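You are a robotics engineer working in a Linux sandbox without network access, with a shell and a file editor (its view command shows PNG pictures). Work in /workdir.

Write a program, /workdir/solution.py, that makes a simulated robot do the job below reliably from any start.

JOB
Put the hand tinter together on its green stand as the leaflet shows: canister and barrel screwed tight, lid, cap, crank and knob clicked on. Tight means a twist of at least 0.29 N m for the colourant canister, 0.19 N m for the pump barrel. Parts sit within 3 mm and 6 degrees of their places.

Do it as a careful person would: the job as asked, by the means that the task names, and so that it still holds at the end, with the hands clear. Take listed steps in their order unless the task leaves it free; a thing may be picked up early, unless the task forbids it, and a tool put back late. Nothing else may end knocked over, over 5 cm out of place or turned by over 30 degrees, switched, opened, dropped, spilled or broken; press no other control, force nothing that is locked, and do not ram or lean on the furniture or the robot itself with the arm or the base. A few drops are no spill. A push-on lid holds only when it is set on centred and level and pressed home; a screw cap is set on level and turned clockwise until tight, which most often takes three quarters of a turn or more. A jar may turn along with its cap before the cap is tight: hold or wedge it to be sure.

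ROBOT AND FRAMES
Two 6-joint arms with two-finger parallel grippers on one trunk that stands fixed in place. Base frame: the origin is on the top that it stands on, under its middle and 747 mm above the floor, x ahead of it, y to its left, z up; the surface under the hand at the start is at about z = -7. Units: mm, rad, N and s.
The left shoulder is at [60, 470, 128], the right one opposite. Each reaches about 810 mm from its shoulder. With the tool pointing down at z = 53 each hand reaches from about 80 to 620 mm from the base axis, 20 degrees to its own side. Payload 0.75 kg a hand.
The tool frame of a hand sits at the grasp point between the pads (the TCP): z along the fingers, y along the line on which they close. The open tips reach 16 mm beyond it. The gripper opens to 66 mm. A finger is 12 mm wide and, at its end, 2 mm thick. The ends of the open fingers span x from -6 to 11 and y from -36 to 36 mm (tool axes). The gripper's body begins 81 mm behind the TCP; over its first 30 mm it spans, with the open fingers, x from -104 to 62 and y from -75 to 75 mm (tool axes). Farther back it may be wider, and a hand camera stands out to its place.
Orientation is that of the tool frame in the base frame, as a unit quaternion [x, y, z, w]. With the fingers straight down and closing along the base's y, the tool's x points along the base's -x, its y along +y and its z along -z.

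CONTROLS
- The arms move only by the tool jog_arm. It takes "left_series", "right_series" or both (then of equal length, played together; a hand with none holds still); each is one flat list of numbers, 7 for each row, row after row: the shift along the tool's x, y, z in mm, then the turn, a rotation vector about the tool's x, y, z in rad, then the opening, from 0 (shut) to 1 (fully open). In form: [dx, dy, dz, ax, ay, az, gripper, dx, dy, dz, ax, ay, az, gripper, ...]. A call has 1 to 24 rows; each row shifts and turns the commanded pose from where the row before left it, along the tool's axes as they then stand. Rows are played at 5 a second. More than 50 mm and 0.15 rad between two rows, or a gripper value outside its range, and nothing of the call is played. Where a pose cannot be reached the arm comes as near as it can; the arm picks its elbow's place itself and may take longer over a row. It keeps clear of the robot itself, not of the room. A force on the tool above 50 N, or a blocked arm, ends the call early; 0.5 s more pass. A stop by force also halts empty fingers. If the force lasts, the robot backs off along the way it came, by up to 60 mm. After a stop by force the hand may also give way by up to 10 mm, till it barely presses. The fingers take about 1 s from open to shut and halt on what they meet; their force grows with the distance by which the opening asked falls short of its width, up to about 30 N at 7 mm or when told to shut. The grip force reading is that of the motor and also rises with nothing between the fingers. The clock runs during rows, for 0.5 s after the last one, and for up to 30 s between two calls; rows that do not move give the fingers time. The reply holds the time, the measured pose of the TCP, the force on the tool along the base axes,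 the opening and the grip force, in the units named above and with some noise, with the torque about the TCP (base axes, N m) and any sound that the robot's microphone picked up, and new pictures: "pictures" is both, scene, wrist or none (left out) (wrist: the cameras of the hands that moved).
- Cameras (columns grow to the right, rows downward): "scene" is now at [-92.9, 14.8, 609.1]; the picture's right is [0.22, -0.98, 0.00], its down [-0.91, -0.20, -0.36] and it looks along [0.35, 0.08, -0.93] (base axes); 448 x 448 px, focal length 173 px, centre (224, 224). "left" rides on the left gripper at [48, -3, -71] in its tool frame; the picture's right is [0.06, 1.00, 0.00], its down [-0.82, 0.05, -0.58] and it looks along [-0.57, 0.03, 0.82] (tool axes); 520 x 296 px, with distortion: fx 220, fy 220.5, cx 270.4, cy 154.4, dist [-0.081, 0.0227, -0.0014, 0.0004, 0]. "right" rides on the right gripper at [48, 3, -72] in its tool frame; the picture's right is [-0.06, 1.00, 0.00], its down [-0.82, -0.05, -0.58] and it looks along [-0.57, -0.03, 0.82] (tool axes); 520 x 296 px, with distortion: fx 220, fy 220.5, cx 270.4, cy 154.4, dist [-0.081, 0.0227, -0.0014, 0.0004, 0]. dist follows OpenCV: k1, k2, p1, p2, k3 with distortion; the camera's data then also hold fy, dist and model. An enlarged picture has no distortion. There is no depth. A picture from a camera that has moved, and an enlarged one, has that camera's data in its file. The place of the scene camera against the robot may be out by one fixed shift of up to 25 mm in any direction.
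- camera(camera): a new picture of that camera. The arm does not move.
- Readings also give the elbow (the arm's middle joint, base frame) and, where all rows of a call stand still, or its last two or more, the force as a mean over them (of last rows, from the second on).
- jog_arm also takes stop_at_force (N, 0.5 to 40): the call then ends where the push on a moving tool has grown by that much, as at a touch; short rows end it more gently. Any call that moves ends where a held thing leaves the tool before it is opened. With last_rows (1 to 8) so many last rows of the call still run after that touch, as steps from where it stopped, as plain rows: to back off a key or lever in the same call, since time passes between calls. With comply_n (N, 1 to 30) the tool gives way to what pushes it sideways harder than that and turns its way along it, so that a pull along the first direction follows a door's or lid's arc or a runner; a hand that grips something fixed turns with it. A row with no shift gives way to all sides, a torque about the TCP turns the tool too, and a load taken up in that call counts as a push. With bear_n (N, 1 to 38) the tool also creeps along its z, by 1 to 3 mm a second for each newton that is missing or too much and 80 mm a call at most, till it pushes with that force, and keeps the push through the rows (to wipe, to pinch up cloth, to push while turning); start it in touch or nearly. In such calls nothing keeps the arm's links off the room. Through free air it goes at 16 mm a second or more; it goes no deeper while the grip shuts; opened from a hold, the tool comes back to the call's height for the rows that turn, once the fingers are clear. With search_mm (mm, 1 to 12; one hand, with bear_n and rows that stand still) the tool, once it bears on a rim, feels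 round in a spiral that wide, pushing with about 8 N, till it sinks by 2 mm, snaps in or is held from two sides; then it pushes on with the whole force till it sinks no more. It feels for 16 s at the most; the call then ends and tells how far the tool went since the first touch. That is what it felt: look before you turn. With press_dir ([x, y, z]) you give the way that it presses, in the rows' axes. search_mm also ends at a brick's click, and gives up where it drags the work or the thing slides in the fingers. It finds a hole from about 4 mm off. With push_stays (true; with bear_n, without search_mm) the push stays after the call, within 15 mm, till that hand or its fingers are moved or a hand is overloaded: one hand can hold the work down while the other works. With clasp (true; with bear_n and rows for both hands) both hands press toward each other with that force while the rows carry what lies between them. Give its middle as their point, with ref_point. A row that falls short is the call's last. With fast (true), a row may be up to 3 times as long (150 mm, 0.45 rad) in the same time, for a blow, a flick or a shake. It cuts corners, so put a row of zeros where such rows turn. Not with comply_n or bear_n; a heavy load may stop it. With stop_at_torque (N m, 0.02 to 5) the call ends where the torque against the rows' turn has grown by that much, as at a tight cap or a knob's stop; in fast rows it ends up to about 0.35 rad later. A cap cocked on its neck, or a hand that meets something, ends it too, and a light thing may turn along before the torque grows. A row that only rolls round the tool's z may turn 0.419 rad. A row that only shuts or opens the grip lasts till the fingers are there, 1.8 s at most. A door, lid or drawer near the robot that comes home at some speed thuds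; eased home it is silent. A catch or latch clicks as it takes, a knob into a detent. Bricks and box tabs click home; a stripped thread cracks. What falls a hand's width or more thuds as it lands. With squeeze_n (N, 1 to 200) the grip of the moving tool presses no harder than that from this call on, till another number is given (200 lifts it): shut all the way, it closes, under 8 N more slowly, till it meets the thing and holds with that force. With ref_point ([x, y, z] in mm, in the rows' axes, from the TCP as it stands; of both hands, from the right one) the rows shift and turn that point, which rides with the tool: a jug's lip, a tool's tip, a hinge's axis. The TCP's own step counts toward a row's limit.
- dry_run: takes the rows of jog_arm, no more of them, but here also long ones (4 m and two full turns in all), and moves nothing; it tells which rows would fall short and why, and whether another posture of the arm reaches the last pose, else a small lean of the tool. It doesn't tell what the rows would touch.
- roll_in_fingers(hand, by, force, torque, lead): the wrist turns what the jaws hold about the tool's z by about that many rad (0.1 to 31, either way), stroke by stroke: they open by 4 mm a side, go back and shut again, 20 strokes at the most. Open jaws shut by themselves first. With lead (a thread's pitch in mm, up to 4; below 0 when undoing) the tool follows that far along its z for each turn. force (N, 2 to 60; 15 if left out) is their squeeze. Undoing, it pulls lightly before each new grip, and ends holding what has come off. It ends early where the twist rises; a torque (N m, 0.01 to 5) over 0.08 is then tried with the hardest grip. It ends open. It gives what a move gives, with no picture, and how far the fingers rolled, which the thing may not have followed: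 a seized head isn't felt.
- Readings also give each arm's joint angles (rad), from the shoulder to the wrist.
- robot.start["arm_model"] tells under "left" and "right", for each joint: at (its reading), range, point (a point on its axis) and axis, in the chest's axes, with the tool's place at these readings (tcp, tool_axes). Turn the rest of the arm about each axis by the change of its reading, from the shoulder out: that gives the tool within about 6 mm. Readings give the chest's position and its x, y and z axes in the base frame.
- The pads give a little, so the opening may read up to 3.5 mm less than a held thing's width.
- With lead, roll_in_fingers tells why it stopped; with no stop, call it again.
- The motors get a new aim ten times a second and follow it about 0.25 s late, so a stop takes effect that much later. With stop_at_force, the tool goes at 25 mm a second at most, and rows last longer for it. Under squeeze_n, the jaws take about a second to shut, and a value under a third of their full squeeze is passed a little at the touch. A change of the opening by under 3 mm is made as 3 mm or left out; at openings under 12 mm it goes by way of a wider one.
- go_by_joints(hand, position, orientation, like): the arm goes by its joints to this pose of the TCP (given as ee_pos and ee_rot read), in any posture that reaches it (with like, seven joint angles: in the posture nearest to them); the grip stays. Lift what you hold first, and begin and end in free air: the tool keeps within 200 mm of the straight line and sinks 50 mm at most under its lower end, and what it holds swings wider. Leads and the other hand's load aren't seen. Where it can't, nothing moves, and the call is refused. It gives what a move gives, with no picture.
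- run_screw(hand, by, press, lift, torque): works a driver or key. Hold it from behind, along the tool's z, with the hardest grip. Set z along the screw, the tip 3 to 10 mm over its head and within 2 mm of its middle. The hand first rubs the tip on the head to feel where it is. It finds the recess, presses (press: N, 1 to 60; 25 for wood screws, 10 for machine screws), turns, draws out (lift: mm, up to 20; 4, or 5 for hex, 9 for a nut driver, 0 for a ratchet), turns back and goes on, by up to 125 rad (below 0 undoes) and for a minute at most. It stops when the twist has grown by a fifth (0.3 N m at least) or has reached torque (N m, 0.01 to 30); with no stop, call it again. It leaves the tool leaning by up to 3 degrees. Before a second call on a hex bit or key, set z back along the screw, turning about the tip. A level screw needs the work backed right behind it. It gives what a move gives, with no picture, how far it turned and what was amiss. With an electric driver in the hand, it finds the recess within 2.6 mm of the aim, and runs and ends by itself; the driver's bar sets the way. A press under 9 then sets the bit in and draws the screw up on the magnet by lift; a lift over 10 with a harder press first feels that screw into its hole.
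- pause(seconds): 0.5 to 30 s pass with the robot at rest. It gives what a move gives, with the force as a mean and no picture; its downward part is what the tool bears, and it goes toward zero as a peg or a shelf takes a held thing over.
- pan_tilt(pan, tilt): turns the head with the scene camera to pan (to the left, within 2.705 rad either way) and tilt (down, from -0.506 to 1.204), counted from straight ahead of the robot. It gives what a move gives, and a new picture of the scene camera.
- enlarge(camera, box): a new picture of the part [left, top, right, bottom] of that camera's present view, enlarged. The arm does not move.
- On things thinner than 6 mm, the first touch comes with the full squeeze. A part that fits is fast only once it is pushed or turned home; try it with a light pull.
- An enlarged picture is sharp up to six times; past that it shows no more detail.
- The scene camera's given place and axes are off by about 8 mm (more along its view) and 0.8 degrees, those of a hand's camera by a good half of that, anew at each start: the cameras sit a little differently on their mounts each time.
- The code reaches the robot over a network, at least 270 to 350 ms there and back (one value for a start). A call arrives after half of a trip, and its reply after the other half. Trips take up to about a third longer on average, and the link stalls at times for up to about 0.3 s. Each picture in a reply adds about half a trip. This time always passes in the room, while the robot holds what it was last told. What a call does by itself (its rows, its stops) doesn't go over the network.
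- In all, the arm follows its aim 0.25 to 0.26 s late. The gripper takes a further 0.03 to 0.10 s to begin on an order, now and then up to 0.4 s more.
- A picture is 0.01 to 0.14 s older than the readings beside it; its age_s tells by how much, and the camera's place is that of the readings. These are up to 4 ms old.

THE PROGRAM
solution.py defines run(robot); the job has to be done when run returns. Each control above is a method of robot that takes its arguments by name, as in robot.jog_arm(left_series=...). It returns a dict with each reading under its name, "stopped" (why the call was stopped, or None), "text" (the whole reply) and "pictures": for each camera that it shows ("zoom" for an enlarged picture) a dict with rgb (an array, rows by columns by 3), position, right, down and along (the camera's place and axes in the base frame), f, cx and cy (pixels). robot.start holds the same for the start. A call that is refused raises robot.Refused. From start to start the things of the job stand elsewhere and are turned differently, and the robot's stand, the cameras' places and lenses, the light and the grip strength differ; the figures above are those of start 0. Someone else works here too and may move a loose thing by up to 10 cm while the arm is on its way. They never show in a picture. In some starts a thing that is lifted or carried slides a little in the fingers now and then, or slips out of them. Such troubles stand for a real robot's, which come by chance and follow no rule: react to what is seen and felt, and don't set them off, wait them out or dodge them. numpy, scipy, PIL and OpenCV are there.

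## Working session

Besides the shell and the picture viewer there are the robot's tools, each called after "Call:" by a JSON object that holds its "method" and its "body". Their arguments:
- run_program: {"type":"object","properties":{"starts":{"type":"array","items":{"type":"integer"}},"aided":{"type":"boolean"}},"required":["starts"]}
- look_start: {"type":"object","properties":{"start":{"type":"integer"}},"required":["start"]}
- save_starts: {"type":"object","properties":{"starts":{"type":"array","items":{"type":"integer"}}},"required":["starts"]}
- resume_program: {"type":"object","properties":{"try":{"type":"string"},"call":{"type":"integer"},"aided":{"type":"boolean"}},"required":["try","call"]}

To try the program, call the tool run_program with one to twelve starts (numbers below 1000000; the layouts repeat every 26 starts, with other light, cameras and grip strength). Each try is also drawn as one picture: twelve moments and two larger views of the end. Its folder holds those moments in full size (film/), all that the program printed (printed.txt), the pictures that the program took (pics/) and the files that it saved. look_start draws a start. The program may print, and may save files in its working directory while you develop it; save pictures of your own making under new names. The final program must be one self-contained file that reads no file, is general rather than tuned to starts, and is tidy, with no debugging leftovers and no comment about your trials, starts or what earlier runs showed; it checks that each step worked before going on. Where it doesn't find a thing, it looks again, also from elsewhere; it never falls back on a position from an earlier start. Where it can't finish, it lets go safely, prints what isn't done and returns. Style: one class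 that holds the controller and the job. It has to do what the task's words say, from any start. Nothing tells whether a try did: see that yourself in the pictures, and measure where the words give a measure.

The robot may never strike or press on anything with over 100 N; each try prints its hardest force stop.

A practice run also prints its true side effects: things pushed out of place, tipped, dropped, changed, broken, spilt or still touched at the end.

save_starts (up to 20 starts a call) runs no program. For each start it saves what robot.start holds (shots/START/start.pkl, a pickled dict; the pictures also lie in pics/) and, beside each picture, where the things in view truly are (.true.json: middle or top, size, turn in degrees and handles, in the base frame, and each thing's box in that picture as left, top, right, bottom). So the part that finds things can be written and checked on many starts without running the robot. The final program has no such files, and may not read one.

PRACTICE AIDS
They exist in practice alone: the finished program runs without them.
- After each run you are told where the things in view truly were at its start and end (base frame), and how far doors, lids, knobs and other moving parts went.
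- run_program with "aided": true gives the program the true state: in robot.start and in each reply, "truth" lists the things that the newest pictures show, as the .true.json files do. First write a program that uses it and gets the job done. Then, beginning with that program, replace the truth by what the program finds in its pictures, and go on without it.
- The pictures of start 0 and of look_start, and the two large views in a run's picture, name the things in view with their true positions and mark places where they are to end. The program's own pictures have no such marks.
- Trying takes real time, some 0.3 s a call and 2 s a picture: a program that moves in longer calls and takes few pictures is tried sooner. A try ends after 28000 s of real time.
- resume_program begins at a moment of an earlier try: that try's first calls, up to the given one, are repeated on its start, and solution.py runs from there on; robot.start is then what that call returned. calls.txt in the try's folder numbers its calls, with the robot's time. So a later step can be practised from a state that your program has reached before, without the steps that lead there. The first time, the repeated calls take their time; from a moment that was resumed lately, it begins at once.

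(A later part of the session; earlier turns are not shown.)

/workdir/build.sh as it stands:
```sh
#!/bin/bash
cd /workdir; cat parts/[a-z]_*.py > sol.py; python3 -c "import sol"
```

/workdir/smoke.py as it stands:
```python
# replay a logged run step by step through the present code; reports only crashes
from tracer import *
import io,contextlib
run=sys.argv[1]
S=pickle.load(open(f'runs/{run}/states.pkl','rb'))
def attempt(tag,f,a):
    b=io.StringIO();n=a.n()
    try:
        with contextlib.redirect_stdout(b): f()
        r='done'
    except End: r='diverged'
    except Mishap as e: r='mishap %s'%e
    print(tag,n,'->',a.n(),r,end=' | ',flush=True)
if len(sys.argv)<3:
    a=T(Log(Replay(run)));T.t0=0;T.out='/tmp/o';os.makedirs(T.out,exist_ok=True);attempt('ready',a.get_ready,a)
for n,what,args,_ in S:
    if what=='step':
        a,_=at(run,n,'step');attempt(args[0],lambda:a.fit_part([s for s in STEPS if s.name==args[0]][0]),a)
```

```bash
cd /workdir; cat parts/a_geometry.py parts/e_arm.py
```

```text
"""Assemble the hand tinter on its stand, in the order of its leaflet.

Every thing is modelled as a few coloured convex solids. The same models serve
to find things in pictures, to measure them by their outlines, and to keep the
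hands clear of them. Units are mm, rad, N and s.
"""
import re
from contextlib import contextmanager, suppress
from functools import lru_cache
from itertools import groupby, product
from types import SimpleNamespace as Record

import cv2
import numpy as np
from numpy.linalg import inv, norm
from scipy.ndimage import gaussian_filter1d
from scipy.optimize import least_squares
from scipy.spatial import ConvexHull, cKDTree
from scipy.spatial.transform import Rotation

DEG = np.pi / 180
X, Y, Z = np.eye(3)


# ---------------------------------------------------------------- poses

def frame(rotation=np.eye(3), position=(0, 0, 0)):
    pose = np.eye(4)
    pose[:3, :3], pose[:3, 3] = rotation, position
    return pose


def shift(*position):
    return frame(position=position)


def turn(axis, angle):
    """The pose that turns about a unit axis through the origin; many angles give many poses."""
    x, y, z = axis
    k = np.array([[0, -z, y, 0], [z, 0, -x, 0], [-y, x, 0, 0], [0, 0, 0, 0]])
    angle = np.asarray(angle)[..., None, None]
    return np.eye(4) + np.sin(angle) * k + (1 - np.cos(angle)) * (k @ k)


def twist(vector):
    """The pose of six numbers: a shift and a rotation vector."""
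    return frame(Rotation.from_rotvec(vector[3:]).as_matrix(), vector[:3])


def untwist(pose):
    return np.r_[pose[:3, 3], Rotation.from_matrix(pose[:3, :3]).as_rotvec()]


def apply(pose, points):
    return np.asarray(points) @ pose[:3, :3].T + pose[:3, 3]


def unit(vector):
    return vector / np.maximum(norm(vector, axis=-1, keepdims=True), 1e-9)


def angle_between(a, b):
    return np.arccos(np.clip(((a * b)[..., :3, :3].sum((-2, -1)) - 1) / 2, -1, 1))


def between(start, end, step, angle=0.1):
    """Poses along a straight line, at most step and angle apart, without the first."""
    way, spin = end[:3, 3] - start[:3, 3], untwist(inv(start) @ end)[3:]
    shares = np.linspace(0, 1, int(max(norm(way) / step, norm(spin) / angle)) + 2)[1:]
    poses = start @ turn(unit(spin), norm(spin) * shares)
    poses[:, :3, 3] += shares[:, None] * way
    return poses


def pointing(heading, tilt=0.0, roll=0.0):
    """A tool that points down, raised by tilt toward heading, then rolled."""
    return turn(Z, heading) @ turn(Y, np.pi - tilt) @ turn(Z, roll)


# ---------------------------------------------------------------- solids

def solid(colour, points):
    hull = ConvexHull(points)
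    corners = hull.points[hull.vertices]
    middle = (corners.min(0) + corners.max(0)) / 2
    return Record(colour=colour, corners=corners, middle=middle,
                  radius=norm(corners - middle, axis=1).max(),
                  planes=np.unique(hull.equations.round(5), axis=0))


def turned(colour, *profile, x=0.0):
    """A solid of revolution from (radius, height) pairs."""
    angles = np.linspace(0, 2 * np.pi, 36, endpoint=False)
    return solid(colour, [(x + r * np.cos(a), r * np.sin(a), z)
                          for r, z in profile for a in angles])


def box(colour, xs, ys, zs, bevel=0.0):
    insets = bevel * (1 - np.eye(3))
    return solid(colour, [(x, y, z) for i, j, k in insets for x in (xs[0] + i, xs[1] - i)
                          for y in (ys[0] + j, ys[1] - j) for z in (zs[0] + k, zs[1] - k)])


def moved(solids, pose):
    return [solid(s.colour, apply(pose, s.corners)) for s in solids]


def body(solids, pose):
    return Record(solids=solids, pose=pose)


def opaque(thing):
    return body([s for s in thing.solids if s.colour != 'clear'], thing.pose)


def corners_of(solids):
    return np.vstack([s.corners for s in solids])


def middle_of(solids):
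    corners = corners_of(solids)
    return (corners.min(0) + corners.max(0)) / 2


def size_of(solids):
    return norm(np.ptp(corners_of(solids), axis=0))


def cast(bodies, eye, rays, skip=None):
    """How far each ray runs to the first solid, and that solid's colour."""
    depth = np.full(len(rays), np.inf)
    colour = np.full(len(rays), '', object)
    for b in bodies:
        start, ways = apply(inv(b.pose), eye), rays @ b.pose[:3, :3]
        for s in b.solids:
            gap = s.middle - start
            near = np.flatnonzero(gap @ gap - (ways @ gap) ** 2 < s.radius ** 2)
            if s is skip or not len(near):
                continue
            slope = ways[near] @ s.planes[:, :3].T + 1e-12
            run = -(s.planes[:, :3] @ start + s.planes[:, 3]) / slope
            enter = np.where(slope < 0, run, -np.inf).max(1)
            leave = np.where(slope > 0, run, np.inf).min(1)
            first = (0 < enter) & (enter < leave) & (enter < depth[near])
            depth[near[first]], colour[near[first]] = enter[first], s.colour
    return depth, colour


def clearance(balls, bodies, enough=25.0):
    """For each set of balls (x, y, z, radius), the least gap to some bodies."""
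    points, radii = balls.reshape(-1, 4)[:, :3], balls.reshape(-1, 4)[:, 3]
    gaps = np.full(len(points), float(enough))
    if not len(points):
        return np.zeros(0)
    low, high = points.T - radii - enough, points.T + radii + enough
    least, most = low.min(1), high.max(1)
    for b in bodies:
        for s in b.solids:
            corners = apply(b.pose, s.corners)
            first, last = corners.min(0), corners.max(0)
            if np.all(first < most) and np.all(last > least):
                near = np.flatnonzero(((first[:, None] < high) & (last[:, None] > low)).all(0))
                planes = s.planes @ inv(b.pose)
                for some in np.array_split(near, len(near) // 4000 + 1):
                    outside = (points[some] @ planes[:, :3].T + planes[:, 3]).max(1)
                    gaps[some] = np.minimum(gaps[some], outside - radii[some])
    return gaps.reshape(balls.shape[:-1]).min(-1)


def placed(poses, balls):
    """The same balls at each of many poses."""
    points = balls[:, :3] @ np.swapaxes(poses[..., :3, :3], -1, -2) + poses[..., None, :3, 3]
    return np.concatenate([points, np.broadcast_to(balls[:, 3:], points.shape[:-1] + (1,))], -1)


def skin(solids):
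    """Small balls spread over some solids."""
    points = []
    for s in solids:
        corners = s.corners[::max(1, len(s.corners) // 30)]
        low, high = s.corners[:, 2].min(), s.corners[:, 2].max()
        points += [corners] + [corners[::2] * (1, 1, 0) + z * Z for z in np.arange(low + 14, high - 5, 14)]
    return np.c_[np.vstack(points), np.ones(sum(map(len, points)))]


# ---------------------------------------------------------------- the arms

SIDES = ('left', 'right')
SHOULDER = {'left': np.array([60.0, 470, 128]), 'right': np.array([60.0, -470, 128])}
PARKED = {'left': shift(230, 560, 330) @ pointing(0), 'right': shift(230, -560, 330) @ pointing(0)}
JOINT_SIGN = {'left': np.array([-1, 1, 1, -1, 1, -1]), 'right': np.ones(6)}
JOINT_LOW = np.array([-3.0, -1.75, 0.3, -2.9, 0.25, -2.95])
JOINT_HIGH = np.array([3.0, 1.18, 2.95, 2.9, 2.14, 2.95])
UPPER_ARM, FOREARM, HAND = np.array([59.55, 0, 300]), 300.0, 199.75
TIP, PAD_X, WIDEST = 16.0, 3.5, 66.0
PADS, CAMERA = np.array([PAD_X, 0, 11]), np.array([48, 0, -72, 1])
HAND_LENS = Record(f=220.0, centre=np.array([270.4, 154.4]), size=np.array([520, 296]))


def links(side, q):
    """The poses of the upper arm, the forearm and the tool, for one or many sets of joint angles."""
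    q = np.moveaxis(q, -1, 0)
    upper = shift(*SHOULDER[side]) @ turn(Z, q[0]) @ turn(Y, q[1])
    fore = upper @ shift(*UPPER_ARM) @ turn(Y, q[2] - np.pi / 2)
    wrist = fore @ shift(FOREARM, 0, 0) @ turn(X, q[3]) @ turn(Y, q[4]) @ turn(X, q[5])
    return upper, fore, wrist @ shift(HAND, 0, 0) @ turn(Y, np.pi / 2)


def forward(side, q):
    return links(side, q)[2]


@np.errstate(invalid='ignore')
def inverse(side, tool):
    """The joint angles for one or many tool poses, elbow up and wrist bent; NaN out of reach."""
    x, y, z = np.moveaxis(tool[..., :3, 3] - tool[..., :3, 2] * HAND - SHOULDER[side], -1, 0)
    out, upper = np.hypot(x, y), norm(UPPER_ARM)
    span = np.hypot(out, z)
    rise = np.arctan2(out, z) - np.arccos((upper ** 2 + span ** 2 - FOREARM ** 2) / (2 * upper * span))
    fall = np.arctan2(out - upper * np.sin(rise), z - upper * np.cos(rise))
    swing, lift = np.arctan2(y, x), rise - np.arctan2(UPPER_ARM[0], UPPER_ARM[2])
    m = np.moveaxis(turn(Y, np.pi / 2 - fall) @ turn(Z, -swing) @ tool @ turn(Y, -np.pi / 2), (-2, -1), (0, 1))
    return np.stack([swing, lift, fall - lift, np.arctan2(m[1, 0], -m[2, 0]),
                     np.arccos(np.clip(m[0, 0], -1, 1)), np.arctan2(m[0, 1], m[0, 2])], -1)


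def joints_in(reading, side):
    return np.delete(reading[side + '_joint angles'], 2) * JOINT_SIGN[side]


def lag(q, way):
    """How far weight and friction leave the joints from their command, after moving the given way."""
    fore, hand = np.sin(q[1] + q[2]), np.sin(q[1] + q[2] + q[4])
    out = 306 * np.sin(q[1] + 0.196) + 300 * fore
    sag = np.array([0, 0.039 * out + 4 * hand, 10 * fore + 4 * hand, 0, 1 + 4 * hand, 0])
    return (sag - way * np.array([4.5, 0.027 * out, 9 * fore, 3, 2.5, 4.5])) / 1000


def awkwardness(q):
    """A cost for postures near the end of a joint, a stretched elbow or a straight wrist."""
    room = np.minimum(q - JOINT_LOW, JOINT_HIGH - q)
    return 3 * ramp(room, 0.3, 0).sum(-1) + 1.5 * ramp(abs(q[..., 3]), 0.8, 2.5)


def fingers(width, length=60.0):
    """The two wedges of a gripper, in the tool frame."""
    return [solid('black', [(x, sign * (width / 2 + y), 15.8 - s) for s in (0, length)
                            for x in (-1.4 - 0.345 * s, 8.55 + 0.203 * s)
                            for y in (0.08 + 0.092 * s, 1.84 + 0.432 * s)]) for sign in (-1, 1)]


def hand_balls(width):
    """Balls that fill a gripper, in the tool frame."""
    finger = [(x, width / 2 + 0.96 + 0.262 * s, 15.8 - s, 0.88 + 0.17 * s) for s in (1, 4, 8, 13, 19, 26, 34, 43, 53)
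              for x in np.linspace(-0.8 - 0.23 * s, 7.9 + 0.09 * s, 4)]
    finger += [(x, width / 2 + y, z, 15) for x in (-12, 12) for y in (18, 28) for z in (-56, -72)]
    rail = [(x, y, -95, 20) for x in (-13, 13) for y in np.linspace(-61, 61, 7)]
    camera = [(48, 0, -72, 20), (32, 0, -80, 15)]
    bracket = [(x, y, -129, 30) for x in (-82, -56) for y in (-8, 8)]
    wrist = [(0, 0, z, 42) for z in (-125, -155, -185, -215)]
    return np.vstack([finger, np.multiply(finger, (1, -1, 1, 1)), rail, camera, bracket, wrist])


def arm_balls(side, q, at_tool):
    upper, fore, tool = links(side, q)
    return np.concatenate([placed(upper, np.array([(0, 0, 200, 40), (20, 0, 260, 45), (60, 0, 300, 45)])),
                           placed(fore, np.array([(x, 0, 0, 40) for x in (55, 110, 165, 220, 260)])),
                           placed(tool, at_tool)], -2)


# ---------------------------------------------------------------- grasps

# Where a part may be held, the best place first: its width and height there, and how far the tips pass it.
SITES = {
    'seal': [(38, 4, 2), (38, 5, 1)],
    'canister': [(56, 80, 6), (56, 58, 6), (56, 36, 6), (56, 18, 6)],
    'paddle': [(12, 97, 4), (12, 98, 1.5), (12, 80, 3)],
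    'lid': [(58, 12, 4.5), (58, 13, 2), (58, 11, 1)],
    'crank': [(22, 10.5, 4), (22, 12.5, 2)],
    'valve': [(16, 18.5, 4), (16, 19, 2), (16, 16.5, 1.5)],
    'barrel': [(30, 75, 6), (30, 52, 6), (36, 18, 5)],
    'plunger': [(12, 82, 4), (12, 80, 2), (12, 50, 3)],
    'cap': [(34, 12.5, 4.5), (34, 13, 2), (34, 11, 1)],
    'collar': [(24, 7.5, 4), (24, 9, 2.5)],
    'knob': [(30, 19, 4), (30, 19, 2)],
}
# To get a part out of a corner, it may also be held by a handle (x, then as above) or by its end faces (width).
HANDLES = {'crank': (35, 12, 19, 3)}
FACES = {'crank': 16.5, 'valve': 24, 'knob': 26}


@lru_cache(None)
def grasps_of(name):
    """All ways to hold a part. Those with the same key differ only by the part's symmetry."""
    across = (0, 15, 30, 40, 48, 56, 70, 90, 110, 124, 132, 140), (0, 180)
    sites = [(0, *site, *across, 0) for site in SITES[name]]
    sites += [(*HANDLES[name], *across, 12)] if name in HANDLES else []
    sites += [(0, FACES[name], FACES[name] / 2, 3, (90,), (90, 270), 4)] if name in FACES else []
    rows = []
    for rank, (x, width, height, beyond, slants, rolls, makeshift) in enumerate(sites):
        opening = min(WIDEST, width + (9 if name == 'crank' else 14))
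        slant, around, roll = (a.ravel() for a in np.meshgrid(slants, range(0, 360, 15), rolls))
        tools = (shift(x, 0, height) @ pointing(around * DEG, slant * DEG, roll * DEG)
                 @ shift(-PAD_X, 0, beyond - TIP))
        gap = clearance(placed(tools, hand_balls(opening)), [body(SHAPES[name], np.eye(4))], 4)
        key = ((rank * 360 + slant) * 360 + roll) * 360 + around % {'crank': 360, 'paddle': 180}.get(name, 1)
        end_on = ramp(norm((tools @ CAMERA)[:, :2], axis=1), 32, 12) * (name in RACK_PLACES)  # a rod hides its own foot
        cost = 1.5 * rank + makeshift + slant / 8 + 4 - gap + 12 * end_on
        rows += [(*row, width, opening) for *row, free in zip(tools, key, cost, gap > 0.8) if free]
    return Record(**dict(zip(('tools', 'key', 'cost', 'width', 'opening'), map(np.array, zip(*rows)))))


def set_downs(name):
    """The attitudes in which a part may be put on the table. Lid and cap also tip upright from their rim."""
    solids = SHAPES[name]
    lying = {'lid': [(84,)], 'cap': [(88,)], 'seal': [], 'collar': [], 'crank': [(8, 90), (8, -90)],
             'paddle': [(90, 0, 78)], 'barrel': [(92.6,)], 'plunger': [(93.8,)], 'knob': [(70,), (90,)]}.get(name, [(90,)])
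    upright = [] if name == 'paddle' else [turn(Z, yaw * DEG) for yaw in range(0, 360, 90 if name == 'crank' else 360)]
    poses = upright + [turn(Z, yaw * DEG) @ resting(solids, *a) for a in lying for yaw in range(0, 360, 45)]
    return [shift(*-apply(pose, middle_of(solids))[:2], 0) @ pose for pose in poses]
```

```bash
cd /workdir && sed -n 110,330p parts/f_control.py; sed -n 255,296p parts/h_job.py
```

```text
        return self.fixed() + [part for name, part in self.loose.items() if name != but]

    def reaches(self, side, q):
        return np.all((q - self.offsets(side) > JOINT_LOW) & (q - self.offsets(side) < JOINT_HIGH), -1)

    def room(self, side, q, opening=None, but=None):
        """For each posture, the least gap between the arm with its load and anything else."""
        hand = self.hands[side]
        at_tool = hand_balls(self.reading[side + '_width'] if opening is None else opening)
        if hand.load:
            at_tool = np.vstack([at_tool, placed(hand.load.pose, skin(hand.load.solids))])
        gaps, valid = np.full(len(q), -np.inf), self.reaches(side, q)
        balls = arm_balls(side, q[valid], at_tool)
        above = (balls[..., 2] - balls[..., 3]).min(-1) - self.table.height
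        gaps[valid] = np.minimum(clearance(balls, self.obstacles(but) + self.limits), above)
        return gaps

    # ------------------------------------------------------------ motion

    def take_in(self, side, reading):
        """Keep the reply to a move. Tells whether a stop that was asked for came."""
        hand, self.reading, stopped = self.hands[side], reading, reading['stopped'] or ''
        self.clicked |= bool(re.search('heard:.*(snap|click)', reading['text']))
        if stopped or 'short by' in reading['text']:
            hand.command = None
        if hand.load and ('left the tool' in stopped or reading[side + '_width'] < hand.load.width / 2):
            self.last_seen[hand.load.name], hand.load = self.tool(side)[:3, 3], None
            raise Mishap('it slipped out of the fingers')
        if 'passed its limit' in stopped or 'blocked' in stopped:
            raise Mishap('the hand met something')
        return bool(stopped)

    def jog(self, side, rows, **options):
        """Play rows of six numbers. Tells whether a stop that was asked for came."""
        series = np.c_[rows, np.full(len(rows), self.hands[side].opening / WIDEST)]
        calls = [{side + '_series': series[first:first + 24].ravel().tolist()} for first in range(0, len(series), 24)]
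        return any(self.take_in(side, self.robot.jog_arm(**call, **options)) for call in calls)

    def command_for(self, side, q, way):
        """The command that brings the joints to a posture when they come the given way."""
        hand = self.hands[side]
        return q - self.offsets(side) - lag(q, way) - hand.sag + way * hand.drag

    def anchor(self, side):
        """Rows count from the commanded pose. Where a stop has left that unknown, command a known one."""
        hand = self.hands[side]
        if hand.command is None:
            command = self.command_for(side, self.joints(side), 0)
            pose = forward(side, command)
            try:
                self.take_in(side, self.robot.go_by_joints(
                    hand=side, position=pose[:3, 3].tolist(), like=np.insert(command * JOINT_SIGN[side], 2, 0).tolist(),
                    orientation=Rotation.from_matrix(pose[:3, :3]).as_quat().tolist()))
            except self.robot.Refused:
                command = joints_in(self.reading, side)
            hand.command = command

    def follow(self, side, path, free=False, **options):
        """Move through some postures, commanding each joint ahead by what it will lag.

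        A move that ends in free air teaches how far that was off.
        """
        hand = self.hands[side]
        if np.isnan(path).any():
            raise Mishap('a pose is out of reach')
        self.anchor(side)
        start = last = self.joints(side)
        way, poses = np.zeros(6), [forward(side, hand.command)]
        for q in path:
            moves = abs(q - last) > DEAD_BAND
            way, last = np.where(moves, np.sign(q - last), way), np.where(moves, q, last)
            hand.command = self.command_for(side, last, way)
            poses.extend(between(poses[-1], forward(side, hand.command), 45, 0.145))
        stopped = self.jog(side, [untwist(inv(a) @ b) for a, b in zip(poses, poses[1:])], **options)
        if free and hand.command is not None:
            q = self.joints(side)
            way = np.where(way, way, np.sign(q - start) * (abs(q - start) > 2 * DEAD_BAND))
            surprise = np.clip(self.command_for(side, q, way) - hand.command, -0.015, 0.015) * abs(way)
            hand.sag = np.clip(hand.sag + 0.45 * surprise, -0.035, 0.035)
            hand.drag = np.clip(hand.drag - 0.15 * way * surprise, -0.003, 0.008)
        return stopped

    def glide(self, side, goal, step=10.0, **options):
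        """Move the tool along a straight line."""
        return self.follow(side, inverse(side, between(self.tool(side), goal, step)), **options)

    def come_down(self, side, goal, **options):
        """Come to a pose from above, in ever shorter moves."""
        return any(self.glide(side, shift(0, 0, above) @ goal, 4, free=True, **options) for above in (12, 5, 0))

    def rock(self, side, drop):
        """Lower the hand by the shoulder alone, so that it keeps to one arc however the joints stick."""
        step = np.eye(6)[1] * drop / norm((self.tool(side)[:3, 3] - SHOULDER[side])[:2])
        self.follow(side, self.joints(side) + np.outer((0.5, 1), step))

    def relax(self, side):
        self.follow(side, self.joints(side)[None])

    def take_aim(self, side, foot, target, free):
        """Hover with a point of the tool's frame where rocking will lower it exactly on a target."""
        for count in range(9 if free else 2):
            q, gap = self.joints(side), target - apply(self.tool(side), foot)
            rates = np.array([1e3 * apply(forward(side, q + d) - forward(side, q), foot) for d in 1e-3 * np.eye(6)])
            if norm(gap - rates[1] * gap[2] / rates[1, 2]) < 0.45 + 0.05 * count:
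                return
            joints = max(([1, 3, 4], [1, 0, 4], [1, 0, 3]),
                         key=lambda j: abs(np.linalg.det(rates[j])) * (0.4 if 0 in j else 1))
            change = np.linalg.solve(rates[joints].T, gap)
            change[0] += POISE / rates[1, 2]
            change[0] *= abs(change[0] * rates[1, 2]) > 1.8
            q[joints] += np.clip(change, -0.04, 0.04)
            self.follow(side, q[None], free)

    def leg(self, side, start, end, step):
        """Postures on the straight way between two, with the tool's steps about so long."""
        tools = forward(side, np.linspace(start, end, 9))
        length = max(norm(np.diff(tools[:, :3, 3], axis=0), axis=1).max(),
                     250 * max(map(angle_between, tools, tools[1:]))) * 8
        return np.linspace(start, end, int(length / step) + 2)

    def route(self, side, end):
        """The corners of a free way to a posture."""
        start = self.joints(side)
        margin = 1e-3 + np.zeros(6)
        start = np.clip(start, JOINT_LOW + self.offsets(side) + margin, JOINT_HIGH + self.offsets(side) - margin)
        first, last = self.room(side, np.array([start, end]))
        if last < -2:
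            raise Mishap('there is no room for the hand')

        def raised(q, height):
            tool = forward(side, q)
            inward = unit((SHOULDER[side] - tool[:3, 3]) * (1, 1, 0))
            options = inverse(side, np.array([shift(*height * Z + back * inward) @ tool for back in (0, 40, 90)]))
            return list(options[self.reaches(side, options)][:1])

        def detours():
            yield []
            rise = forward(side, end)[2, 3] - forward(side, start)[2, 3]
            for extra in (0, 50, 110, 180):
                yield raised((start + end) / 2, abs(rise) / 2 + extra + 20)
                yield raised(start, max(rise, 0) + extra) + raised(end, max(-rise, 0) + extra)
            for out, up in product((290, 210), (0, 60, 150)):
                tucked = inverse(side, shift(*SHOULDER[side] + (out, 0, 200)) @ pointing(0))
                yield (raised(start, up) + [np.r_[q[0], tucked[1:5], q[5]] for q in (start, end)] + raised(end, up))
            for _ in range(150):
                share, (up, over, down) = self.random.random(6), self.random.random(3) * (150, 250, 150)
                middle = start + (end - start) * share + self.random.normal(0, 0.25, 6)
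                yield raised(start, up) + raised(middle, over) + raised(end, down)

        best = (-np.inf, None)
        for count, corners in enumerate(detours()):
            corners = [start, *corners, end]
            path = np.vstack([self.leg(side, a, b, 12)[1:] for a, b in zip(corners, corners[1:])])
            gone = 12 * np.arange(len(path))
            wanted = np.minimum(np.minimum(first + 0.1 * gone, last + 0.1 * gone[::-1]) - 1, 22)
            spare = ((self.room(side, path) - wanted) / np.maximum(wanted, 4)).min()
            best = max(best, (spare, corners), key=lambda b: b[0])
            if best[0] > -0.01 * min(count, 60):
                return best[1]
        raise Mishap('there is no free way')

    def travel(self, side, goal):
        """Move through free air to a tool pose."""
        corners = self.route(side, inverse(side, goal))
        for start, end in zip(corners, corners[1:]):
            if abs(end - start).max() > 0.003:
                shares = np.linspace(0, 1, len(self.leg(side, start, end, 24)) + 1)[1:, None]
                self.follow(side, start + (end - start) * (shares - np.sin(2 * np.pi * shares) / 16))
        if norm(self.tool(side)[:3, 3] - goal[:3, 3]) > 25:
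            raise Mishap('the arm fell short')

    def grip(self, side, opening, **options):
        self.hands[side].opening = opening
        self.jog(side, np.zeros((1, 6)), **options)

    def bear(self, side, force, rows, goal):
        """Press straight down with a force, for the time of some rows.

        The push bends the arm aside, so the rows steer the tool back over a goal and to its attitude.
        """
        tool = self.tool(side)
        gap = np.clip(untwist(inv(tool) @ shift(0, 0, (tool - goal)[2, 3]) @ goal), -STEERING, STEERING)
        self.jog(side, np.r_[np.tile(gap / 3, (3, 1)), np.zeros((rows - 3, 6))],
                 bear_n=force, press_dir=(-tool[2, :3]).tolist())
        self.hands[side].command = None

    def allows(self, side, goal):
        """Whether the robot lets the hand come so near to its own body."""
        self.anchor(side)
        command = self.command_for(side, inverse(side, goal), 0)
        row = untwist(inv(forward(side, self.hands[side].command)) @ shift(0, 0, -5) @ forward(side, command))
        text = self.robot.dry_run(**{side + '_series': [*row.tolist(), 1]})['text']
        return not ('body' in text and 'no clear posture' in text)

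    def withdraw(self, side):
        """Draw the hand back along its fingers or upward, whichever has more room."""
        tool = self.tool(side)
        goals = [goal for d in (NEAR, NEAR / 2) for goal in (tool @ shift(0, 0, -d), shift(0, 0, d) @ tool)]
        rooms = [min(self.room(side, inverse(side, between(tool, goal, 6))).min(), 0) for goal in goals]
        if np.isfinite(max(rooms)):
            self.glide(side, goals[np.argmax(rooms)], 8)

    def park(self, side):
        if norm(self.tool(side)[:3, 3] - PARKED[side][:3, 3]) > 60:
            self.travel(side, PARKED[side])

    def call_on(self, side):
        """Clear the other arm away."""
        self.park(SIDES[side == 'left'])

            self.glide('left', shift(0, 0, HOVER - 5) @ start, 5)
        raise Mishap('it does not go in')

    def feel_in(self, step):
        """Lower the load on its place. Where it stands on a rim, lift it and try the next likeliest spot.

        Tells whether it may be let go: it is caught, or else so far down that it cannot fall off.
        """
        grid = np.mgrid[-4:4.1:0.25, -4:4.1:0.25, :1].reshape(3, -1).T
        chance = 1 / (1 + (norm(grid, axis=1) / 2) ** 2)
        entry, caught = self.on_stand(step.x, step.entry)[:3, 3], self.on_stand(step.x, step.caught)[2, 3]
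        reached, depth = entry[2], step.caught - 5 if step.name in STIFF else step.rest - 2
        for count in range(6):
            aim, foot = grid[chance.argmax()], self.hands['left'].load.pose[:3, 3]
            self.take_aim('left', foot, np.r_[entry[:2], reached] + aim, free=reached > entry[2] - 2.5)
            tried = apply(self.tool('left'), foot) - entry
            reached = self.lower('left', shift(*aim) @ self.on_stand(step.x, depth), caught, rocks=3)
            if step.name in STIFF:
                reached = self.drive(step, caught)
            if reached < caught or self.clicked or (count == 5 and reached < entry[2] - 20):
                return True
            chance *= 1 - 0.9 * np.exp(-(norm((grid - tried)[:, :2], axis=1) / 1.1) ** 4)
            self.rock('left', -POISE)
        return False

    def drive(self, step, caught):
        """Push a stiff part in, harder while it hardly moves. Returns the height of its foot."""
        load, home = self.hands['left'].load, self.on_stand(step.x, step.home)
        goal, held = home @ inv(load.pose), load.pose
        force, stalls, reached = 9, 0, self.foot_height('left')
        while force < 37 and reached > home[2, 3] - 4 + 5 * stalls:
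            self.bear('left', force, 5 if reached > caught - 10 else 8, goal)
            before, reached = reached, self.foot_height('left')
            if reached < caught - 10 <= before:
                self.check_load('left', self.look_at_column(step, step.entry))
            if reached > caught or (inv(held) @ load.pose)[2, 3] > 12:
                break
            force += 3 * (before - reached < 5)
            stalls += before - reached < 1 and reached < home[2, 3] + 6
            reached = self.foot_height('left')
        return self.foot_height('left')
```

```bash
cd /workdir && ./build.sh && ./py smoke.py 051_start85 && cat wrapper.py && cp sol.py solution.py && python3 -m pyflakes solution.py 2>&1 | head; awk 'length>125' solution.py | wc -l
```

```text
ready 0 -> 29 diverged | seal 56 -> 101 mishap it slipped out of the fingers | seal 104 -> 151 done | canister 151 -> 229 done | paddle 229 -> 292 done | lid 292 -> 348 done | crank 348 -> 400 done | valve 400 -> 444 done | barrel 444 -> 605 done | plunger 605 -> 658 done | cap 658 -> 730 done | collar 730 -> 773 done | knob 773 -> 818 done | import sys; sys.path.insert(0,'/workdir')
import tracer
def run(robot): tracer.go(robot)
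python3.13: No module named pyflakes
1
```

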